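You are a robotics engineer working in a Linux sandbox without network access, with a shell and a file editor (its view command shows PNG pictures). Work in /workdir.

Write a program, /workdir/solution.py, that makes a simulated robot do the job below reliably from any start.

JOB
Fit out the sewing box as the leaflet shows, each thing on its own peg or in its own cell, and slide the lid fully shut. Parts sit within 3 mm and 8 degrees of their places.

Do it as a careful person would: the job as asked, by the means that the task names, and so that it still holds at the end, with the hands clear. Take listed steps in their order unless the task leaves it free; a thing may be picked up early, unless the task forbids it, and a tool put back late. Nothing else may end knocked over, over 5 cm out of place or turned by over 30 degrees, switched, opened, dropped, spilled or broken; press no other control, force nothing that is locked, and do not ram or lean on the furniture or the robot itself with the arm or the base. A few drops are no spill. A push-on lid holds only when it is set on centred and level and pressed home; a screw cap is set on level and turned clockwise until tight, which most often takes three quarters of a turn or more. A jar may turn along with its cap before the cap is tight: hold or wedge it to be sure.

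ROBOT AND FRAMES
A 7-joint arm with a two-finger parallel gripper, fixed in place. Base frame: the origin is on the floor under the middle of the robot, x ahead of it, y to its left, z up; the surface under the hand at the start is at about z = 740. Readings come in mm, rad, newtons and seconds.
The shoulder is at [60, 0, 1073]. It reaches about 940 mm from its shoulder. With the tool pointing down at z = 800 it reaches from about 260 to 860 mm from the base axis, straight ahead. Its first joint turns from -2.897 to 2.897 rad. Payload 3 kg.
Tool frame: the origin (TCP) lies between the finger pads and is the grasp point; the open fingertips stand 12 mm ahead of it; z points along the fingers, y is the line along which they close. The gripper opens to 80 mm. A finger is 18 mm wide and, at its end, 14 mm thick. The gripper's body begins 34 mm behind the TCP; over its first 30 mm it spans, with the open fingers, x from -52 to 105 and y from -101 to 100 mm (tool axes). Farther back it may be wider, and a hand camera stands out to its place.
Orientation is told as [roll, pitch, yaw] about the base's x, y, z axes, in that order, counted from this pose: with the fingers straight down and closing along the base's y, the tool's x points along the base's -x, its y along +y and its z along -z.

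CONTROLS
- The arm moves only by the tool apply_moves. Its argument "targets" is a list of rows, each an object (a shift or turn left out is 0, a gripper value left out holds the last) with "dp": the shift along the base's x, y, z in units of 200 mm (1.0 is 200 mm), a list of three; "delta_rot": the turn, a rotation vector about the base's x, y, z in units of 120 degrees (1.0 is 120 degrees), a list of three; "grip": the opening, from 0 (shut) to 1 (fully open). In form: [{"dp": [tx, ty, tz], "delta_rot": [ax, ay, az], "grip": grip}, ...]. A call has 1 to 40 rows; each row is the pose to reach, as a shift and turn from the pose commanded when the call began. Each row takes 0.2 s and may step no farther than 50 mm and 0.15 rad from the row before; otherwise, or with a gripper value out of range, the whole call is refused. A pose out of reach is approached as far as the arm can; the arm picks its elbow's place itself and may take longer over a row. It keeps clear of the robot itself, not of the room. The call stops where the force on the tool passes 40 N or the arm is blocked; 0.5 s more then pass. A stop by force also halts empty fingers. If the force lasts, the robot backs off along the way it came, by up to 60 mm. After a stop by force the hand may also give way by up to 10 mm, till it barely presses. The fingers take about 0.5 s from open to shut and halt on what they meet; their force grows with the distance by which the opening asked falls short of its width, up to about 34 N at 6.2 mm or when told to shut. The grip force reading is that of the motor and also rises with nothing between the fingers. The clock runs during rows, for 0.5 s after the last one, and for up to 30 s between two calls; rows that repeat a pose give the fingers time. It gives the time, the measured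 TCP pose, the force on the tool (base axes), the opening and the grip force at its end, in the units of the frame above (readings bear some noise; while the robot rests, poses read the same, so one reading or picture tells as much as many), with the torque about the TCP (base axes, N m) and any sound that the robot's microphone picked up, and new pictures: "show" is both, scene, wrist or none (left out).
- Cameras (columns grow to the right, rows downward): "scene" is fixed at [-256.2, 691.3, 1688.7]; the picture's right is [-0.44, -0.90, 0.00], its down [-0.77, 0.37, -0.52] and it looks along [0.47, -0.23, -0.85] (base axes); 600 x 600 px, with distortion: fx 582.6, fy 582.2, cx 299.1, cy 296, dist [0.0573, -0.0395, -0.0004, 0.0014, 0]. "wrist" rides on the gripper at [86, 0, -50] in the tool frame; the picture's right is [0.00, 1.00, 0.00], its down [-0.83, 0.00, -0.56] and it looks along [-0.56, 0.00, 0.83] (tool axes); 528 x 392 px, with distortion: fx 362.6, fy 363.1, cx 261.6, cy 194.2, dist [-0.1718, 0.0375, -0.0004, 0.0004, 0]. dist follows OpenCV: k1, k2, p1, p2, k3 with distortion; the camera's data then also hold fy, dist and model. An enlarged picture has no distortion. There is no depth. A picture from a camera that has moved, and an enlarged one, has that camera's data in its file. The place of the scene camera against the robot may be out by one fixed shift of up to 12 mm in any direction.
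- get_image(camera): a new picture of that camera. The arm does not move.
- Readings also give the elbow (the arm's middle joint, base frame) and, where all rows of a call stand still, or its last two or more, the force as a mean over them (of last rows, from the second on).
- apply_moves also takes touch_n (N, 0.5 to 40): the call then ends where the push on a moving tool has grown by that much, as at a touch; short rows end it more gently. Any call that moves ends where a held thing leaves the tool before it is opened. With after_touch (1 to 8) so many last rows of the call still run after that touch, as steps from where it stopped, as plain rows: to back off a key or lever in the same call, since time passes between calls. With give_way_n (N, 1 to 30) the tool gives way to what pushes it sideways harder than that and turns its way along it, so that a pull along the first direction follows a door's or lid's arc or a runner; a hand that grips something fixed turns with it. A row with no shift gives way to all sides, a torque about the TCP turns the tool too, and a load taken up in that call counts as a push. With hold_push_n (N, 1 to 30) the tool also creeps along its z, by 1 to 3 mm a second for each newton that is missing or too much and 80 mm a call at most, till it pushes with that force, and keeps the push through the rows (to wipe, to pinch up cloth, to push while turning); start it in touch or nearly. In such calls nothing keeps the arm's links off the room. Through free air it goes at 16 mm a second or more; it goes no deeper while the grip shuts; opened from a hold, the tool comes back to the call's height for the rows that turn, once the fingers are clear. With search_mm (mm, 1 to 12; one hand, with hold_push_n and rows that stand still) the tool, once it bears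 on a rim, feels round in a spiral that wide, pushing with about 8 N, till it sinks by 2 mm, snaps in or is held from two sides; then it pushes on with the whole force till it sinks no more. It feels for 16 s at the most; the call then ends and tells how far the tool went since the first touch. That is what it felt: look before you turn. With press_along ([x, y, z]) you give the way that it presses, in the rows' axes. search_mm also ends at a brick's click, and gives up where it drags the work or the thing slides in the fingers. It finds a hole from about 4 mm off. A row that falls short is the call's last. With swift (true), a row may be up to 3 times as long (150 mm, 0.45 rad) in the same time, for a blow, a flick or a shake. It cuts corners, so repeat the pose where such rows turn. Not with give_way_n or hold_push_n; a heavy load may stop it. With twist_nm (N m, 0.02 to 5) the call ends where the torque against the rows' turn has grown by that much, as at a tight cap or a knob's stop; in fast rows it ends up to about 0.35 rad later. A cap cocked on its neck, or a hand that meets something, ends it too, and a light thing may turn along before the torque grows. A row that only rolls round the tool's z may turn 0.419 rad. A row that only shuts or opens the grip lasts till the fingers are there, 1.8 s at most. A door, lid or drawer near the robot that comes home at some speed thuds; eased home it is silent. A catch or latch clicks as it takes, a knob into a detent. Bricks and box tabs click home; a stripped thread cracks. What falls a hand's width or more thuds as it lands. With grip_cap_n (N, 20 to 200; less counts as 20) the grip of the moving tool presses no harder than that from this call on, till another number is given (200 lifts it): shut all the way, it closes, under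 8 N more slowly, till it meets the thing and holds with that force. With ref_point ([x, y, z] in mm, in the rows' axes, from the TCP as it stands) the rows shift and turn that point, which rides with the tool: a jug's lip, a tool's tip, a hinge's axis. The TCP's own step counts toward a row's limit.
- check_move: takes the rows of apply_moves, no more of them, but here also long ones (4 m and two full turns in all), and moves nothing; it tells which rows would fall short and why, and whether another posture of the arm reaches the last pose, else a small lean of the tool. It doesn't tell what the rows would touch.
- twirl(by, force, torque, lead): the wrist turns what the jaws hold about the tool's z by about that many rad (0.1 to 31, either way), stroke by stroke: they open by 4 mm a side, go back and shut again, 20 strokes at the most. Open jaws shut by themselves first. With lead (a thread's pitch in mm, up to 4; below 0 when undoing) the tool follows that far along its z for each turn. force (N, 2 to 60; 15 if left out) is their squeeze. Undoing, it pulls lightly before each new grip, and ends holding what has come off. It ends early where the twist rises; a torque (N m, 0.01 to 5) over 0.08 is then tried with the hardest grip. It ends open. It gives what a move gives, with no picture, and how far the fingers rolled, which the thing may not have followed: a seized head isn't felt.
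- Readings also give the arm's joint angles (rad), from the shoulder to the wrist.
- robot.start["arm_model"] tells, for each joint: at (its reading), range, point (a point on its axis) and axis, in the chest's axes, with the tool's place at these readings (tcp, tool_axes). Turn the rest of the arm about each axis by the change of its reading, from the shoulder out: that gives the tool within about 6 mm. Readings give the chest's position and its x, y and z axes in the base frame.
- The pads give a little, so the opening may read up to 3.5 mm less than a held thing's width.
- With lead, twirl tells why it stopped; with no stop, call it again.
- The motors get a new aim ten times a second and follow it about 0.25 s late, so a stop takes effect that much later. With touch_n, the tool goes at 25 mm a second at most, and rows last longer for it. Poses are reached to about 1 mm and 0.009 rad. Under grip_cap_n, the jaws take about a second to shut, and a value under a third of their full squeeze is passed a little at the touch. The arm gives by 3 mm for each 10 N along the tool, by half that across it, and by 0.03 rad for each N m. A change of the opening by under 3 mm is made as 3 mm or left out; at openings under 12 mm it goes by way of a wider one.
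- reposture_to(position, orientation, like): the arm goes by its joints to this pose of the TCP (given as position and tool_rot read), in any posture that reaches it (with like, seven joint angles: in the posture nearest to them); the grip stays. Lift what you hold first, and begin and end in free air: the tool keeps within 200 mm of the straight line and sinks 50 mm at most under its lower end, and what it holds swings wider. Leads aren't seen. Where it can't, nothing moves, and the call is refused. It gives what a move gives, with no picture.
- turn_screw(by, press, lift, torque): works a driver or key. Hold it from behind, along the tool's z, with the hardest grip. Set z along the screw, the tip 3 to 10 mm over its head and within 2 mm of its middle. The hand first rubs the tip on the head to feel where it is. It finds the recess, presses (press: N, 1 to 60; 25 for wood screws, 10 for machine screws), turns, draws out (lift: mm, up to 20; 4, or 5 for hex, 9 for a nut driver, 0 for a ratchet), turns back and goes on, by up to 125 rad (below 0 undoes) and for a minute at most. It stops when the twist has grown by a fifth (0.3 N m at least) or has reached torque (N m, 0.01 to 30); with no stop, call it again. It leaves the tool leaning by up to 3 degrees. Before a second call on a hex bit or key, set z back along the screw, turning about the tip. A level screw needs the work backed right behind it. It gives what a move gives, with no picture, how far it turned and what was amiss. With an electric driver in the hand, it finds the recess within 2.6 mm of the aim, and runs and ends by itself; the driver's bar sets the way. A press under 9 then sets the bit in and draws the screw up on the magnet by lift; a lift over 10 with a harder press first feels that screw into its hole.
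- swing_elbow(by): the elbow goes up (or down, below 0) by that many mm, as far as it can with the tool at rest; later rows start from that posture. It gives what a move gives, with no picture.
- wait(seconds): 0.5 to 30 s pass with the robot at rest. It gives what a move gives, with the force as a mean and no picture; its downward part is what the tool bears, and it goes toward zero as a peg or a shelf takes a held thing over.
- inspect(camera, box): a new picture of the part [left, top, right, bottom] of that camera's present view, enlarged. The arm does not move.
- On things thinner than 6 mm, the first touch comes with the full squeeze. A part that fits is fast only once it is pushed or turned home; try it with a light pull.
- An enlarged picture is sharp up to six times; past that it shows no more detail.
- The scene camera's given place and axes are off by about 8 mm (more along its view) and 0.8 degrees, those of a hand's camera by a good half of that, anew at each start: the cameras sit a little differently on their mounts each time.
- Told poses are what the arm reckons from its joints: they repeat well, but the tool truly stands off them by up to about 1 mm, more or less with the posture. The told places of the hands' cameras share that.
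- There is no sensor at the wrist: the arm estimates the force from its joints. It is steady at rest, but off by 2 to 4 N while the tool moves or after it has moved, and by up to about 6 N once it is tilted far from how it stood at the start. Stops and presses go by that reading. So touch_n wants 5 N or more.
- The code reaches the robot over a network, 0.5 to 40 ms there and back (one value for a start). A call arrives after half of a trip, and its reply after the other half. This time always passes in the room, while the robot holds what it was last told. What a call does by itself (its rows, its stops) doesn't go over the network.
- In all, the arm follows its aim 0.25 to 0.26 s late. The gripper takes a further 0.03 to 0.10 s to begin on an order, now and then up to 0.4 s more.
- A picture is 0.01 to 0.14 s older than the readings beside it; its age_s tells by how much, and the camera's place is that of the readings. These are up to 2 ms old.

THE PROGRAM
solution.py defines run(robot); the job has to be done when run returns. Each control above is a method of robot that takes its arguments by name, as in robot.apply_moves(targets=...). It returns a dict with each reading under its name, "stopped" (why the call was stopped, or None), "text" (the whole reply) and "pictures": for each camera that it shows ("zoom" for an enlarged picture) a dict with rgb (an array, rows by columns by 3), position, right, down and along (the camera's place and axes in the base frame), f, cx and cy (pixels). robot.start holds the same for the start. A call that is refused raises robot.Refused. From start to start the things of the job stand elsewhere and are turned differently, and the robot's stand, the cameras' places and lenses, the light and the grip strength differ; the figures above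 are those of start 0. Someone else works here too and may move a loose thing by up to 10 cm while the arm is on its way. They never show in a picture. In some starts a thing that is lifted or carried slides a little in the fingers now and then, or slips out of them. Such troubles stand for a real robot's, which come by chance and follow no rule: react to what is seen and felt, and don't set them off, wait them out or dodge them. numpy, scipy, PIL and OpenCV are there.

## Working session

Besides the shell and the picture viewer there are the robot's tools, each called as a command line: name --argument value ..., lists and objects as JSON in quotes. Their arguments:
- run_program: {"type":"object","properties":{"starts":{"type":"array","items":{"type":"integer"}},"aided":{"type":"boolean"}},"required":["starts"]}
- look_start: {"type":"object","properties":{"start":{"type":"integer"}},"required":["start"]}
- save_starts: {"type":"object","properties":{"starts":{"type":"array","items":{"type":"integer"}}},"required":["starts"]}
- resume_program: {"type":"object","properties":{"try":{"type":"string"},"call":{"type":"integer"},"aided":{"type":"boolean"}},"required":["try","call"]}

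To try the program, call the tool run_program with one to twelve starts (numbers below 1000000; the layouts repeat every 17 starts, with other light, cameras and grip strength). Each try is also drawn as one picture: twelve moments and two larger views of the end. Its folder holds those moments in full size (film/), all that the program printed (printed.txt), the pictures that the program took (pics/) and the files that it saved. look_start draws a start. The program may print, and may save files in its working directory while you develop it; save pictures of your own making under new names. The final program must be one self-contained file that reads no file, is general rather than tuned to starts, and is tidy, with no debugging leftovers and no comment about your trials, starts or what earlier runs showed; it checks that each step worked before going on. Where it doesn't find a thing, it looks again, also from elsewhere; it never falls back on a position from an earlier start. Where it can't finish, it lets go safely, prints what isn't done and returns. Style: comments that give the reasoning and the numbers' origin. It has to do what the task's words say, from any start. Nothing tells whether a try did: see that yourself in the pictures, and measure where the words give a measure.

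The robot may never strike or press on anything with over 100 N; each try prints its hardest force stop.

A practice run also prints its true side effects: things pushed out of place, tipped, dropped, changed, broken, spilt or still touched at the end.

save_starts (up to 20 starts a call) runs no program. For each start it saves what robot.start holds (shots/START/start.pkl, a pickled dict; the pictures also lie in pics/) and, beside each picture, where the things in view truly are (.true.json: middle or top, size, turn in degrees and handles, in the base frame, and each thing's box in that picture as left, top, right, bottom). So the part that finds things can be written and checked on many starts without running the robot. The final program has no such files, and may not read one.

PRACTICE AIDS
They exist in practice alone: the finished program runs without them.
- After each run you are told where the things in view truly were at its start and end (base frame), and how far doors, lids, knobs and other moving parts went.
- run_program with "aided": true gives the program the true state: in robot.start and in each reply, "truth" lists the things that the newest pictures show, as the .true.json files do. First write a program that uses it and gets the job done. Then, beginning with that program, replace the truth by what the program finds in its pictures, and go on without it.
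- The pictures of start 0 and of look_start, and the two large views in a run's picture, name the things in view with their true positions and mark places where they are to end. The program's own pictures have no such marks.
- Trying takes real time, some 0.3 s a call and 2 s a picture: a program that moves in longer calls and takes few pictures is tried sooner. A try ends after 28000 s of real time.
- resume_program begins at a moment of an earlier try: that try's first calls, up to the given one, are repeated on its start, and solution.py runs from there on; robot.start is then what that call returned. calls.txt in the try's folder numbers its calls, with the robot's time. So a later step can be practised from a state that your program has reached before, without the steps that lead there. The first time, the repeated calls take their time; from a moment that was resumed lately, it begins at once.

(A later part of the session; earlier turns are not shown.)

```bash
cd /workdir && sed -n 300,600p src/g_job.py; cat dev/trace.py
```

```text
        goal = planned @ inv(plan.grip.pose)
        self.carry_to(shift(z=25 + part.shape.radius / 3) @ planned)
        # Of the poses that look alike, take the one that turns the hand least.
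        tool = min((goal @ same @ inv(bench.hold) for same in part.kind.alike),
                   key=lambda pose: norm(rotvec(planned, pose)))
        arm.feel(raised(tool, arm.aim[2, 3]), 0)
        # 12 N level a divider that has pivoted between the pads.
        arm.feel(shift(z=-0.8) @ tool, touch=12)
        self.let_go(self.width + 12)
        self.parked.add(part)

    def drag(self, part, way):
        """Move a part along under the shut fingertips, which press 2.5 mm (about 8 N) onto its top.
        A rolling part goes half as far as they do.  False if the hand has no room."""
        arm, bench = self.arm, self.bench
        top = np.r_[part.middle[:2], carry(part.pose, part.shape.edges[:, :3])[:, 2].max() - 2.5]
        shares, closings = ((-0.5, 1.5), (90, 270)) if part.can_roll else ((0, 1), range(0, 360, 15))
        tips = [pinch(top, heading(way) + closing, 0, 0, 0) for closing in closings]
        plan = Plan(*(Options(tips, [shift(*share * way)], 0, bench.obstacles(part), 0) for share in shares))
        if np.isinf(plan.cost):
            return False
        start, end = plan.tools
        if bench.travel(shift(z=35) @ start, 0) and arm.feel(shift(z=4) @ start):
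            arm.follow(route(arm.aim, start, 1) + route(start, end, 2) + [end] * 2)
            part.pose = shift(*way) @ part.pose
        arm.rise(50)
        return True

    def roll_apart(self, part, wanted):
        """Roll a lying part a little if the wanted one can then be taken; tells whether it did."""
        bench, pose, middle = self.bench, part.pose, part.middle
        for way in np.outer((20, -20), unit(np.cross(pose[:3, 2], Z))):
            part.pose = shift(*way) @ pose
            # It has to stay clear of other things, and on the same side of the board's edge.
            level = np.ptp(distance(bench.ground, np.array([middle + way / 2, middle + 1.5 * way]), 30)) < 1
            free = level and distance(bench.things(part), carry(part.pose, part.shape.skin), 3).min() > 2
            helps = free and np.isfinite(self.choose(wanted)[0].cost)
            part.pose = pose
            if helps and self.drag(part, way):
                return True
        return False

    def make_room(self, part):
        """Free a part that the hand can't get at, by moving it or a loose neighbour; False if none can be."""
        def gap(other):
            return distance([part], carry(other.pose, other.shape.skin), 100).min()

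        bench = self.bench
        loose = [other for other in bench.known(part) if other in self.steps and not other.is_home()]
        if part.can_roll and self.roll_apart(part, part):
            return True
        for other in sorted(loose, key=gap):
            if gap(other) < 60 and (views := bench.locate(other)):
                plan, place = self.plan_aside(other, self.takes(other))
                if np.isfinite(plan.cost):
                    self.transfer(other, views, plan, place)
                elif not (other.can_roll and self.roll_apart(other, part)):
                    continue
                bench.locate(other)
                return True
        return False

    def is_seated(self, part, views):
        """Whether the views show the part down on its seat; if so, its pose is measured.  It is half
        hidden there, so a fit that keeps it on the seat counts unless a free one is clearly better."""
        bench, cover, before = self.bench, self.bench.cover(part), part.pose
        mm, starts = (0.6, [(0, 0)]) if part.place.guided else (2.5, [(0, 0), (5, 0), (-5, 0), (0, 5), (0, -5)])
        spread = spread_of((mm, mm, 0.4), (0.3, 0.3, mm))
        poses = [refine(part.shape, part.home @ shift(*start), views, spread, cover) for start in starts]
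        score, part.pose = best_of((likeness(part.kind, pose, views, cover), pose) for pose in poses)
        # An empty seat gives a likeness under 0.1.
        if score > 0.17:
            rivals = [bench.fit(part, views)] + (bench.find(part, views, part.middle, 25) if score < 0.6 else [])
            if score > 0.8 * best_of(rivals)[0]:
                return True
            part.pose = best_of(rivals)[1]
            if part.is_home():
                part.settle()
                return True
        part.pose = before
        return False

    def install(self, part):
        """Move the part until a look shows it in its place; False if that doesn't come about."""
        bench, self.failed = self.bench, []
        for _ in range(12):
            if part.errors()[0] < 12:
                views = bench.look_at_part(part)
                bench.follow_bases(part.place.bases, views)
                if self.is_seated(part, views):
                    if part.is_home():
                        return True
                    # The block has its pins to be taken by again; the others are flat on top.
                    if part.kind in (TAPE, CUSHION) and self.drag(part, (part.home - part.pose)[:3, 3] * (1, 1, 0)):
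                        continue
            views = bench.locate(part)
            if not views:
                return False
            if part.is_home():
                part.settle()
                return True
            # Where the tape's tab doesn't show, it will on a free spot.
            hidden = part.kind is TAPE and not bench.find_tab(part, views) and part not in self.parked
            plan, place = self.plan_aside(part, self.takes(part)) if hidden else self.choose(part)
            if np.isfinite(plan.cost):
                self.transfer(part, views, plan, place)
            elif not self.make_room(part):
                return False
        return False

    def recheck(self):
        """Before the lid goes on: see that no part was put out of place by a later one."""
        bench = self.bench
        views = bench.look_at(carry(self.box.pose, [(0, 0, FLOOR)]), 220, bench.cover(), 3)
        bench.follow_bases([self.box], views)
        for part in self.steps:
            good = part.is_home() and self.is_seated(part, views) and part.is_home()
            if not good and part.place.bases[-1].pose is not None:
                self.install(part)

    # ---- the lid

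    def lid_pose(self, depth, lift=0.5):
        """The lid with its nose so far into the grooves, and so high over the sill."""
        return self.box.pose @ shift(MOUTH_X + LID_HALF - depth, 0, SILL + lift)

    def lid_depth(self):
        """How far the lid is in its grooves; 0 if it is elsewhere."""
        start = self.lid_pose(0)
        x, y, z = carry(inv(start) @ self.lid.pose, (KNOB_X, 0, 0))
        return KNOB_X - x if np.hypot(y, z) < 4 and norm(rotvec(start, self.lid.pose)) < 0.1 else 0

    def lid_at(self, depth):
        return Options(LID.grips, [self.lid_pose(depth)], 0, self.bench.obstacles(self.lid), 6)

    def tare_lid(self):
        """The lid's nose is out of the picture, 16 cm from the knob, where the fit's least
        bias would be millimetres.  So learn that bias while the held lid still lies flat."""
        bench, pose = self.bench, self.arm.pose @ self.bench.hold
        flat = shift(*pose[:2, 3], self.box.pose[2, 3]) @ turn(Z, heading(pose[:3, 0]))
        if abs(pose[2, 3] - flat[2, 3]) < 2.5 and norm(rotvec(pose, flat)) < 0.03:
            pose = flat
        view = bench.snap()
        self.measure_hold(view)
        self.bias = inv(pose) @ self.lid.pose
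        bench.hold = inv(view.tool) @ pose

    def draw_lid_out(self):
        """If the held lid's nose is in the grooves, pull it out lengthwise: lifting would lift the box."""
        arm, pose = self.arm, self.arm.pose @ self.bench.hold
        x, y, z = carry(inv(self.lid_pose(0)) @ pose, (-LID_HALF, 0, 0))
        if x < 8 - LID_HALF and abs(y) < 12 and -25 < z < 7 and angle(pose[:3, 0], self.box.pose[:3, 0]) < 25:
            arm.follow(route(arm.aim, shift(*(12 - LID_HALF - x) * pose[:3, 0]) @ arm.aim, 4), touch_n=20)

    def enter_lid(self, watch):
        """Lead the held lid half way into its grooves; False if it doesn't go in.  If its nose misses,
        the light box is shoved along without a force that could be felt, so the fixed camera watches."""
        arm, bench, lift = self.arm, self.bench, self.lid_lift
        self.carry_to(self.lid_pose(-20, 25) @ inv(bench.hold))
        if bench.box_shift(watch) > 3:
            return False
        tool = self.lid_pose(-10, lift) @ inv(bench.hold)
        arm.go(raised(tool, arm.aim[2, 3]))
        arm.feel(tool)
        # The hand's own small error of angle tells at the nose too: make up for it.
        nose = carry(bench.hold, (-LID_HALF, 0, 0))
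        amends, watch = shift(*carry(tool, nose) - carry(arm.pose, nose)), bench.watch_box()
        # The mouth narrows from 6 mm to 4, so the nose is lowered once it is in.
        for stage in ([(-8, lift), (4, lift), (16, lift - 0.9)], [(40, lift - 0.9)]):
            tools = [arm.aim] + [amends @ self.lid_pose(*step) @ inv(bench.hold) for step in stage]
            arm.follow([pose for a, b in itertools.pairwise(tools) for pose in route(a, b, 2)], touch_n=15)
            self.lid.pose = arm.pose @ bench.hold
            depth = self.lid_depth() - bench.box_shift(watch)
            if depth < min(stage[-1][0] - 5, 25):
                # Stuck at once, it was under the sill; stuck later, it was against the grooves' lips.
                self.lid_lift += 1.5 if depth < 2.5 else -1.5
                return False
        arm.follow(route(arm.aim, self.lid_pose(130) @ inv(bench.hold), 5), touch_n=20)
        return True

    def push_lid(self):
        """Push the lid home with one finger behind the knob, so that only its own weight
        rubs in the grooves.  3 mm more than the way needs move the box, not the lid."""
        arm, play = self.arm, 4
        plan = Plan(self.takes(self.lid), self.lid_at(GROOVE_LENGTH + play + 3))
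        if np.isinf(plan.cost):
            raise Stuck("the lid's knob is out of reach")
        start, end = plan.tools
        self.bench.travel(shift(z=25) @ start, plan.grip.width + 2 * play)
        if arm.feel(start):
            arm.feel(end, 20, 20)
            arm.go(shift(*play * self.box.pose[:3, 0]) @ arm.aim, 2)
            self.lid.pose = self.lid_pose(GROOVE_LENGTH)
        arm.rise(50)

    def fetch_lid(self, views):
        """Bring the lid into its grooves.  If it leans on something, or doesn't go in, lay it flat for a new try."""
        bench, lid, watch = self.bench, self.lid, None
        if lid.middle[2] < self.box.pose[2, 3] + 18:
            bench.relocate(self.box)
            watch = bench.watch_box()
        ends = self.takes(lid), self.lid_at(-20), self.lid_at(130)
        plan = Plan(*ends)
        if watch is None or np.isinf(plan.cost):
            parks, watch = self.parks(lid, LID.grips, 0), None
            plan = Plan(*ends, parks) if np.isfinite(plan.cost) else Plan(ends[0], parks)
        if np.isinf(plan.cost):
            raise Stuck("the lid can't be brought to its grooves")
        if self.grasp(lid, plan, views):
            with self.carrying():
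                if watch:
                    self.tare_lid()
                    self.arm.rise(45)
                    if self.enter_lid(watch):
                        self.let_go(self.width + 12)
                        return
                self.draw_lid_out()
                self.arm.rise(45)
                self.set_down(lid, None if watch else plan)

    def shut_lid(self):
        """Move the lid until a look shows it shut; False if that doesn't come about."""
        self.failed = []
        for _ in range(14):
            views = self.bench.locate(self.lid)
            if not views:
                return False
            depth = self.lid_depth()
            if depth > GROOVE_LENGTH - 1.2:
                return True
            if depth > 0:
                self.push_lid()
            else:
                self.fetch_lid(views)
        return False

    # ---- the whole

    def work(self):
        """Do all steps; tells whether the lid is shut.  It stays off while a part is seen to be astray."""
        self.bench.take_stock()
        for part in self.steps:
            if all(base is self.box or base.is_home() for base in part.place.bases):
                self.install(part)
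        self.recheck()
        return not any(6 < part.errors()[0] < np.inf for part in self.steps) and self.shut_lid()

    def retire(self):
        """Put down what is still held, and take the hand clear."""
        arm, bench = self.arm, self.bench
        with self.carrying():
            if bench.held:
                with contextlib.suppress(Stuck):
                    self.set_down(bench.held)
            if bench.held:
                arm.feel(shift(z=TABLE - arm.aim[2, 3]) @ arm.aim)
                self.let_go(OPEN)
        arm.go(raised(arm.aim, TABLE + 220))


def run(robot):
    job, shut = Job(robot), False
    try:
        shut = job.work()
    except (Stuck, robot.Refused) as trouble:
        print("Stopped:", trouble)
    with contextlib.suppress(robot.Refused):
        job.retire()
    undone = [f"the {part.kind.name} is not seen in its place" for part in job.steps if not part.is_home()]
    undone += ["the lid is not shut"] * (not shut)
    print("Not done: " + "; ".join(undone) if undone else "Done: all parts are in place and the lid is shut.")


# ======================= development trace (not part of the final program)
import time as _time, pickle as _pickle, traceback as _tb, resource as _res
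np.set_printoptions(suppress=True, precision=1, linewidth=200)
_S = {"pics": [], "events": [], "job": None, "truth": [], "clock": 0}
_out = open("trace.txt", "w")
def _say(*a):
    print(f"[{_S['clock']:.0f}s p{len(_S['pics'])}]", *a, file=_out, flush=True)
class _Spy:
    def __init__(self, robot): self.r = robot; self.start = robot.start; self.Refused = robot.Refused
    def __getattr__(self, name):
        def call(**k):
            r = getattr(self.r, name)(**k); _S["clock"] = r.get("clock", _S["clock"])
            for c, p in r.get("pictures", {}).items():
                _S["pics"].append((c, {a: b for a, b in p.items() if a != "rgb"}, _S["job"].arm.opening if _S["job"] else 80))
            if r.get("truth"): _S["truth"] = r["truth"]
            if name == "apply_moves" and (r["stopped"] or "out of reach" in r["text"]):
                _say("   STOP", str(r["stopped"])[:110], r["position"], r["ft_force"], r["gripper_width"], [l[:150] for l in r["text"].split("\n") if "reach" in l or "sound" in l])
            elif name == "apply_moves" and "sound" in r["text"]:
                _say("   ", [l[:150] for l in r["text"].split("\n") if "sound" in l])
            if name == "check_move" and _S.get("cm", 0) < 3: _S["cm"] = _S.get("cm", 0) + 1; _say("check", {a: b for a, b in r.items() if a != "pictures"})
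            return r
        return call
def _event(name, part=None, **k):
    b = _S["job"].bench
    _S["events"].append(dict(name=name, pic=len(_S["pics"]), part=None if part is None else b.parts.index(part), poses=[None if p.pose is None else p.pose.copy() for p in b.parts],
        held=None if b.held is None else b.parts.index(b.held), hold=None if b.hold is None else b.hold.copy(), tool=b.arm.pose.copy(), truth=_S["truth"], **k))
def _true(part):
    key = {"box": "sewing box", "divider holder": "XX", "bobbin": "cream bobbin", "tape measure": "tape"}.get(part.kind.name, part.kind.name.replace(" reel", " silk"))
    ts = [t for t in _S["truth"] if key in t["name"]]
    if not ts or part.pose is None: return ""
    t = min(ts, key=lambda t: norm(part.middle - t["centre"]))
    return f"| est-true {part.middle - t['centre']} tilt {t['tilt']} yaw {t['yaw']}"
def _where(part):
    if part.pose is None: return "NONE"
    return f"{carry(inv(_S['job'].box.pose), part.middle)} tilt {angle(part.pose[:3, 2], Z):.0f} yaw {heading(part.pose[:3, 0]):.0f}"
def _tool(T):
    return f"(tilt {angle(T[:3, 2], -Z):.0f} spin {spin(T):.0f} r {norm((T[:3, 3] - SHOULDER)[:2]):.0f})"
def _wrap(cls, name, after):
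    if not hasattr(cls, name): return
    f = getattr(cls, name)
    def g(self, *a, **k):
        before = _S["job"].bench.hold if _S["job"] else None
        r = f(self, *a, **k); _S["before"] = before; after(self, r, *a); return r
    setattr(cls, name, g)
def _stock(b, r):
    _S["camera"] = (b.camera.error, b.camera.gains, b.camera.table_warmth); _S["clarity"] = b.camera.clarity; _S["board"] = b.board
    _S["extras"] = [[(t.shape.solids, t.pose) for t in ts] for ts in (b.ground, b.leaflet, b.clutter)]
    _say("stock box", b.box.pose[:3, 3], "offset", b.arm.offset, " ".join(_S.pop("sc", [])), f"clarity {b.camera.clarity:.2f}", "leaflet", len(b.leaflet), "missing", [p.kind.name for p in b.parts if p.pose is None]); _event("stock")
_wrap(Bench, "take_stock", _stock)
_wrap(Bench, "fit", lambda b, r, part, *a: _S.setdefault("sc", []).append(f"fit{r[0]:.2f}"))
_wrap(Bench, "find", lambda b, r, part, *a: _S.setdefault("sc", []).append("find" + ",".join(f"{x[0]:.2f}" for x in r[:3])))
def _loc(b, r, part, *a):
    e = part.errors() if r and hasattr(part, "errors") else (99, 0)
    _say("locate", part.kind.name, " ".join(_S.pop("sc", [])[-6:]), _where(part) if e[0] > 9 else f"HOME err {e[0]:.1f} mm {e[1]:.1f} deg {carry(inv(part.home), part.middle) - part.shape.middle}", _true(part)); _event("locate", part)
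_wrap(Bench, "locate", _loc)
_wrap(Job, "choose", lambda j, r, part: _say(f"  plan final={r[1] is part.place}{"" if r[1] in (None, part.place) else " SLOT"} cost {r[0].cost:.1f} grip {r[0].grip.cost:.1f} w {r[0].grip.width} rooms {np.array(r[0].rooms)}", *map(_tool, r[0].tools)))
_wrap(Job, "grasp", lambda j, r, part, *a: (_say("  grasp", r, "opening", j.arm.opening), _event("pick", part)))
def _hold(j, r, view):
    h0, h1, m = _S["before"], j.bench.hold, j.bench.held.shape.middle
    _say(f"  hold {r:.2f} moved {view.tool[:3, :3] @ (carry(h1, m) - carry(h0, m))} turned {np.degrees(rotvec(h0, h1))} w {j.arm.opening}", _true(j.bench.held)); _event("hold", j.bench.held)
_wrap(Job, "measure_hold", _hold)
def _track(b, r, part, views):
    last = _S.get("box"); _S["box"] = b.box.pose
    if not r or (last is not None and norm((last - b.box.pose)[:3, 3]) > 0.9): _say("  track", part.kind.name, r, f"{likeness(part.kind, part.pose, views, b.cover(part)):.2f}", b.box.pose[:3, 3], f"{heading(b.box.pose[:3, 0]):.1f}"); _event("track", part)
_wrap(Bench, "track", _track)
_wrap(Bench, "box_shift", lambda b, r, *a: _say(f"  watch [{r:.1f}] force", b.arm.force))
_wrap(Job, "drag", lambda j, r, part, way: _say("  drag", r, part.kind.name, way))
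_wrap(Job, "make_room", lambda j, r, part: _say("  make_room", r))
def _seat(j, r, part, views):
    sc = " ".join(_S.pop("sc", [])[-3:]); e = part.errors()
    if len(views) < 3 or not r or not part.is_home(): _say("seat" if len(views) < 3 else "reseat", part.kind.name, sc, f"s{likeness(part.kind, part.pose, views, j.bench.cover(part)):.2f}", "HOME" if r else "NOT", f"err {e[0]:.1f} mm {e[1]:.1f} deg {carry(inv(part.home), part.middle) - part.shape.middle}", _true(part))
    _event("seat", part)
_wrap(Job, "is_seated", _seat)
_wrap(Bench, "find_tab", lambda b, r, part, *a: _say("  tab", r, _where(part), _true(part)))
_wrap(Job, "lid_depth", lambda j, r: _say(f"  lid depth {r:.1f}", carry(inv(j.lid_pose(0)), j.lid.pose[:3, 3]), np.degrees(rotvec(j.lid_pose(0), j.lid.pose))))
_wrap(Job, "recheck", lambda j, r: (_say("recheck", " ".join(_S.pop("sc", [])), [f"{p.errors()[0]:.1f}" for p in j.steps]), _event("recheck")))
_let = Job.let_go
def _let_go(self, *a):
    part = self.bench.held; P = self.arm.pose @ self.bench.hold
    _say("  let go" if a[0] else "  DROPPED", "off home", carry(inv(part.home), carry(P, part.shape.middle)) - part.shape.middle if hasattr(part, "home") else "", "force", self.arm.force); _event("let", part)
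    return _let(self, *a)
Job.let_go = _let_go
_init = Job.__init__
def _new(self, robot):
    _init(self, robot); _S["job"] = self
    if _ONLY is not None: self.steps = [p for i, p in enumerate(self.steps) if i in _ONLY]
Job.__init__ = _new
_run = run
def run(robot):
    try:
        _run(_Spy(robot))
    except Exception:
        _say(_tb.format_exc()); print(_tb.format_exc()[-600:])
    finally:
        u = _res.getrusage(_res.RUSAGE_SELF); _say(f"end cpu {u.ru_utime:.0f}s mem {u.ru_maxrss / 1000:.0f} MB")
        _S.pop("job"); _pickle.dump(_S, open("trace.pkl", "wb"))
```

```bash
cd /workdir && cat src/c_vision.py
```

```text
# ---------------------------------------------------------------- pictures

# The wrist camera in the tool frame, from its told place beside the TCP's reading.
MOUNT = frame(Y, (-0.827, 0, -0.5622), (-0.5622, 0, 0.827), (86.2, 0, -50.5))

# Hue from, hue to (degrees) and least saturation, once the board is given its
# usual blue.  Taken from pictures of the kit, with room for shade and glare.
COLOURS = {
    "board": (192, 236, 0.17), "pink": (300, 346, 0.28), "orange": (5, 31, 0.60),
    "green": (100, 175, 0.30), "purple": (243, 290, 0.32), "brass": (20, 100, 0.35),
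    "yellow": (39, 62, 0.45), "red": (345, 372, 0.45), "wood": (20, 46, 0.17),
    "brown": (-25, 38, 0.20), "deep blue": (195, 230, 0.30),
}
BOARD_BLUE = np.array([0.725, 0.99, 1.32])
PLAN_HALF, PLAN_STEP = 1200, 2
MARGIN = 40     # px by which a picture grows all round as its distortion is taken out


def finger_shape(opening):
    """Pads, shanks and mounts of both fingers in the tool frame, a little oversize."""
    fingers = Shape(1)
    for s in (-1, 1):
        for low, high, top, bottom in ((-0.5, 16, -8, 13.5), (4, 22, -16, -8), (9, 28, -40, -16)):
            fingers.solid((-11, 11), (s * (opening / 2 + low), s * (opening / 2 + high)), (top, bottom))
    return fingers


@lru_cache(maxsize=2)
def lens_maps(fx, fy, cx, cy, dist, width, height):
    """Maps that take the distortion out."""
    told = np.array([[fx, 0, cx], [0, fy, cy], [0, 0, 1]])
    plain = np.array([[fx, 0, cx + MARGIN], [0, fx, cy + MARGIN], [0, 0, 1]])
    return cv2.initUndistortRectifyMap(told, np.array(dist), None, plain,
                                       (width + 2 * MARGIN, height + 2 * MARGIN), cv2.CV_32FC1)


def told_pose(picture):
    return frame(picture["right"], picture["down"], picture["along"], picture["position"])


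def sample(image, pixels):
    """The image's values at the nearest pixels."""
    u = np.clip(np.rint(pixels[..., 0]).astype(int), 0, image.shape[1] - 1)
    v = np.clip(np.rint(pixels[..., 1]).astype(int), 0, image.shape[0] - 1)
    return image[v, u]


def warmth(rgb):
    return (rgb[..., 0] + rgb[..., 1] - 2 * rgb[..., 2]) / (rgb[..., 0] + rgb[..., 1] + rgb[..., 2] + 10)


class Camera:
    """What has been learned about a camera: its mount's error, its colour cast,
    and how clearly it shows edges (1 for a good camera)."""

    def __init__(self):
        self.error = np.eye(4)
        self.clarity = 1.0
        self.gains = np.ones(3)
        self.table_warmth = 0.0

    def balance(self, pictures):
        pixels = np.vstack([p["rgb"][::4, ::4].reshape(-1, 3) for p in pictures]).astype(float)
        blue = pixels[(pixels[:, 2] > 1.25 * pixels[:, 0] + 5) & (pixels[:, 1] > pixels[:, 0])]
        if len(blue) > 200:
            tint = np.median(blue / blue.mean(1, keepdims=True), axis=0)
            self.gains = BOARD_BLUE / tint
        pixels *= self.gains
        pale = warmth(pixels[pixels.mean(1) > 80])
        if (abs(pale) < 0.06).sum() > 200:
            self.table_warmth = np.median(pale[abs(pale) < 0.06])


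class View:
    """One picture, free of distortion, with the pose that it was taken from."""

    def __init__(self, picture, camera, opening=None):
        self.camera = camera
        self.told = told_pose(picture)
        self.tool = self.told @ inv(MOUNT)
        self.fingers = None if opening is None else finger_shape(opening)
        self.f, self.centre = picture["f"], np.array([picture["cx"], picture["cy"]])
        self.rgb = picture["rgb"]
        height, width = self.rgb.shape[:2]
        rows, columns = np.indices((height, width))
        if "dist" in picture:
            columns, rows = lens_maps(self.f, picture["fy"], *self.centre, tuple(picture["dist"]),
                                      width, height)
            self.rgb = cv2.remap(self.rgb, columns, rows, cv2.INTER_CUBIC, borderMode=cv2.BORDER_REPLICATE)
            self.centre = self.centre + MARGIN
        self.valid = (columns > 2) & (columns < width - 3) & (rows > 2) & (rows < height - 3)
        self.valid[[0, -1]] = self.valid[:, [0, -1]] = False
        self.masks = {}

    @property
    def pose(self):
        return self.told @ self.camera.error

    @property
    def eye(self):
        return self.pose[:3, 3]

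    def project(self, points):
        pose = self.pose
        local = (points - pose[:3, 3]) @ pose[:3, :3]
        return self.f * local[..., :2] / np.maximum(local[..., 2:], 1) + self.centre

    def meet(self, pixels, z):
        """Where the lines of sight through these pixels reach height z."""
        rays = np.c_[(pixels - self.centre) / self.f, np.ones(len(pixels))] @ self.pose[:3, :3].T
        return self.eye + rays * (z - self.eye[2]) / np.minimum(rays[:, 2:], -1e-3)

    def scale(self, point):
        """Pixels per mm at a point."""
        return self.f / max((point - self.eye) @ self.pose[:3, 2], 20)

    def sees(self, points, cover=()):
        """Which points are in the picture and behind neither fingers nor cover."""
        seen = sample(self.valid, self.project(points))
        screens = [(thing.shape, thing.pose) for thing in cover]
        for shape, pose in screens + [(self.fingers, self.tool)] * bool(self.fingers):
            if not seen.any():
                break
            back = inv(pose)
            local, eye = carry(back, points[seen]), carry(back, self.eye)
            if shape is self.fingers or (norm(np.cross(unit(local - eye), shape.middle - eye), axis=1)
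                                         < shape.radius).any():
                seen[seen] = ~shape.hides(local, eye)
        return seen

    def from_above(self, image, z):
        """The image laid on the level z, as a plan of the robot's surroundings."""
        corners = np.float32([(0, 0), (400, 0), (400, 300), (0, 300)])
        onto = np.float32((self.meet(corners, z)[:, :2] + PLAN_HALF) / PLAN_STEP)
        size = (2 * PLAN_HALF // PLAN_STEP,) * 2
        return cv2.warpPerspective(image * self.valid, cv2.getPerspectiveTransform(corners, onto), size)

    @cached_property
    def tones(self):
        """The picture with the root taken, so that edges in shade count too."""
        return cv2.GaussianBlur(np.sqrt(self.rgb.astype(np.float32) + 4), (0, 0), 0.7)

    def mask(self, colour):
        """How much each pixel has this colour, from 0 to 255."""
        if colour not in self.masks:
            rgb = cv2.GaussianBlur(self.rgb, (0, 0), 0.8) * self.camera.gains.astype(np.float32)
            hue, saturation, _ = cv2.split(cv2.cvtColor(rgb, cv2.COLOR_RGB2HSV))
            if colour == "cream":
                # A bobbin is about 0.07 warmer than the table, wood 0.3 or more.
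                warmer = warmth(rgb) - self.camera.table_warmth
                share = ramp(warmer, 0.015, 0.04) * ramp(warmer, 0.27, 0.2)
            else:
                low, high, least = COLOURS[colour]
                off = abs(wrap(hue - (low + high) / 2)) - (high - low) / 2
                share = ramp(off, 3, -3) * ramp(saturation, least - 0.06, least + 0.06)
            if colour == "brass":
                share = np.maximum(share, self.rgb[..., 1] > 235)       # it mirrors the lamps
            self.masks[colour] = (255 * share).astype(np.uint8)
        return self.masks[colour]

    @cached_property
    def plain_board(self):
        """Pixels well inside the board, whose printed grid is no edge of a thing."""
        board = cv2.morphologyEx(self.mask("board"), cv2.MORPH_CLOSE, np.ones((3, 3)))
        return cv2.erode(board, np.ones((5, 5))) > 200

    @cached_property
    def grain(self):
        """Edge normals as complex numbers of twice their angle, for a quick search."""
        gx, gy = (cv2.Sobel(self.tones, cv2.CV_32F, *order, scale=1 / 8) for order in ((1, 0), (0, 1)))
        xx, yy, xy = (gx * gx).sum(2), (gy * gy).sum(2), (gx * gy).sum(2)
        power = xx + yy
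        weight = ~self.plain_board / (power + 0.5 * cv2.GaussianBlur(power, (0, 0), 1.5) + 0.08)
        both = cv2.GaussianBlur(np.dstack([xx - yy, 2 * xy]) * weight[..., None], (0, 0), 1.0)
        return both.view(np.complex64)[..., 0]

    def edges_across(self, pixels, normals, reach, most):
        """The strongest edges within reach along each normal: offsets (px) and weights."""
        offsets = np.arange(-np.ceil(reach) - 1, np.ceil(reach) + 1.1, 0.5)
        spots = pixels[:, None] + normals[:, None] * offsets[:, None]
        aside = 1.3 * (normals @ [[0, 1], [-1, 0]])[:, None]
        left, middle, right = (cv2.remap(self.tones, (spots + s * aside).astype(np.float32), None,
                                         cv2.INTER_LINEAR, borderMode=cv2.BORDER_REPLICATE)
                               for s in (-1, 0, 1))
        mean = (left + middle + right) / 3
        slope = norm(mean[:, 2:] - mean[:, :-2], axis=2)
        askew = norm(left - right, axis=2)[:, 2:-2] / 2.6
        before, peak, after = slope[:, :-2], slope[:, 1:-1], slope[:, 2:]
        where = offsets[2:-2] + 0.25 * (before - after) / np.minimum(before - 2 * peak + after, -1e-6)
        weight = peak ** 2 / (peak ** 2 + 4 * askew ** 2 + 0.05) * (0.6 + 0.4 * np.tanh(peak))
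        weight *= (peak >= before) & (peak > after) & ~sample(self.plain_board, spots[:, 2:-2])
        best = np.argsort(-weight, axis=1)[:, :most]
        weight = np.take_along_axis(weight, best, 1)
        return np.where(weight > 0, np.take_along_axis(where, best, 1), 0), weight


# ------------------------------------------------------------ fitting poses

class Match:
    """A shape's outline in one view, with the picture's edges found near it."""

    def __init__(self, view, shape, pose, cover, reach):
        points, ways, outward = shape.outline(carry(inv(pose), view.eye))
        points, ways = carry(pose, points), ways @ pose[:3, :3].T
        pixels = view.project(points)
        tangents = view.project(points + 0.1 * ways) - pixels
        centre = carry(pose, shape.middle)
        self.view, self.scale = view, view.scale(centre)
        keep = view.sees(points, cover) & (norm(tangents, axis=1) > 0.025 * self.scale)
        self.count = keep.sum()
        if not self.count:
            return
        self.pixels, self.points = pixels[keep], points[keep]
        normals = unit(tangents[keep]) @ [[0, 1], [-1, 0]]
        side = (view.project(self.points + 0.1 * outward[keep] @ pose[:3, :3].T) - self.pixels) * normals
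        self.normals = normals
        self.outward = normals * np.sign(side.sum(1).round(6))[:, None]
        span = max(2.0, reach * self.scale)
        self.offsets, self.weights = view.edges_across(self.pixels, normals, span, 3 + int(span / 3))
        # How each sample moves along its normal (px) as the pose is nudged.
        axes = view.pose[:3, :3]
        local = (self.points - view.eye) @ axes
        pull = np.c_[normals, -(normals * local[:, :2]).sum(1) / local[:, 2]] * view.f / local[:, 2:]
        self.by_camera = -np.c_[pull, np.cross(local, pull)]
        pull = pull @ axes.T
        self.by_pose = np.c_[pull, np.cross(self.points - centre, pull)]

    def nearest(self, moved, width):
        """Each sample's likeliest edge after moving so far: its offset and weight."""
        weights = self.weights * np.exp(-0.5 * ((self.offsets - moved[:, None]) / width) ** 2)
        best = np.arange(self.count), weights.argmax(1)
        return self.offsets[best], weights[best]

    def width(self, mm):
        return np.hypot(0.6, mm * self.scale)


def match_all(views, shape, pose, cover, reach):
    matches = [Match(view, shape, pose, cover, reach) for view in views]
    return [match for match in matches if match.count]


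def best_step(matches, spread, reach):
    """The nudge that lays the outline best on the edges, by shrinking random search.

    Plain descent would catch on the wrong one of two parallel edges.
    """
    mean, root = np.zeros(6), np.eye(6)
    picks = [RANDOM.permutation(m.count)[:500 // len(matches)] for m in matches]
    for mm in reach * np.array([0.25, 0.18, 0.12, 0.08, 0.05, 0.04]):
        trials = mean + RANDOM.normal(size=(700, 6)) @ root.T
        score = -0.5 * (trials ** 2).sum(1)
        for m, pick in zip(matches, picks):
            pitch = m.width(mm) / 2
            bins = np.arange(-reach * m.scale - 4, reach * m.scale + 4, pitch)
            near = np.exp(-0.125 * ((m.offsets[pick, None] - bins[:, None]) / pitch) ** 2)
            table = (m.weights[pick, None] * near).max(2)
            moved = trials @ (m.by_pose[pick] @ spread).T
            index = np.clip(np.rint((moved - bins[0]) / pitch).astype(int), 0, len(bins) - 1)
            score += table[np.arange(len(pick)), index].sum(1)
        elite = trials[np.argsort(-score)[:30]]
        mean, root = elite[:10].mean(0), np.linalg.cholesky(1.5 * np.cov(elite.T) + 1e-4 * np.eye(6))
    return spread @ mean


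def spread_of(shifts, degrees, along=np.eye(3), about=np.eye(3), lever=np.zeros(3)):
    """How far a pose may be off, along three axes and about three, as a matrix.
    The lever runs from the point that the thing turns about to its middle."""
    spread = np.zeros((6, 6))
    spread[:3, :3], spread[3:, 3:] = along * shifts, about * np.radians(degrees)
    spread[:3, 3:] = np.cross(spread[3:, 3:].T, lever).T
    return spread


def refine(shape, pose, views, spread, cover=()):
    """The pose near the given one that fits the views' edges best."""
    reach = min(16.0, 2.2 * max(norm(spread[:3], 2), shape.radius * norm(spread[3:], 2)))
    total = np.zeros(6)
    while reach > 2.5:
        matches = match_all(views, shape, pose, cover, reach)
        if not matches:
            return pose
        step = best_step(matches, spread * (1 if not total.any() else 0.3), reach)
        pose, total = nudge(pose, step, carry(pose, shape.middle)), total + step
        reach *= 0.3
    for mm in (0.6, 0.3, 0.2):
        matches = match_all(views, shape, pose, cover, 3 * mm)
        # Neighbouring samples err together, so each counts as good to 1.5 px only.
        prior = inv(spread @ spread.T) * 1.5 ** 2
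        step = np.zeros(6)
        for _ in range(3):
            left, right = prior.copy(), -prior @ total
            for m in matches:
                offsets, weights = m.nearest(m.by_pose @ step, m.width(mm))
                left += m.by_pose.T * weights @ m.by_pose
                right += m.by_pose.T * weights @ offsets
            step = np.linalg.solve(left, right)
        pose, total = nudge(pose, step, carry(pose, shape.middle)), total + step
    return pose


def calibrate(camera, shape, pose, views, cover=()):
    """Learn the camera's error on its mount from a thing seen with the hand turned
    in several ways; gives the thing's pose.  Each view is first fitted alone,
    because the error (up to about 10 mm and 0.8 degrees) puts them at odds."""
    alone = [refine(shape, pose, [view], spread_of(6, 1), cover) for view in views]
    prior = np.diag(np.r_[[30] * 3, [0.003, 0.003, 0.2], [10] * 3, [0.02] * 3] ** -2.0)
    for mm in (0.6, 0.6, 0.4, 0.3, 0.2):
        left, right, centre = prior.copy(), np.zeros(12), carry(pose, shape.middle)
        for view, own in zip(views, alone):
            for m in match_all([view], shape, own, cover, 3 * mm):
                offsets, weights = m.nearest(np.zeros(m.count), m.width(mm))
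                offsets = offsets + m.by_pose @ np.r_[carry(own, shape.middle) - centre, rotvec(pose, own)]
                both = np.c_[m.by_pose, m.by_camera]
                left += both.T * weights @ both
                right += both.T * weights @ offsets
        step = np.linalg.solve(left, right)
        pose = nudge(pose, step[:6], centre)
        camera.error = camera.error @ nudge(np.eye(4), step[6:], np.zeros(3))
        alone = [refine(shape, pose, [view], spread_of(1, 0.2), cover) for view in views]
    return pose
```

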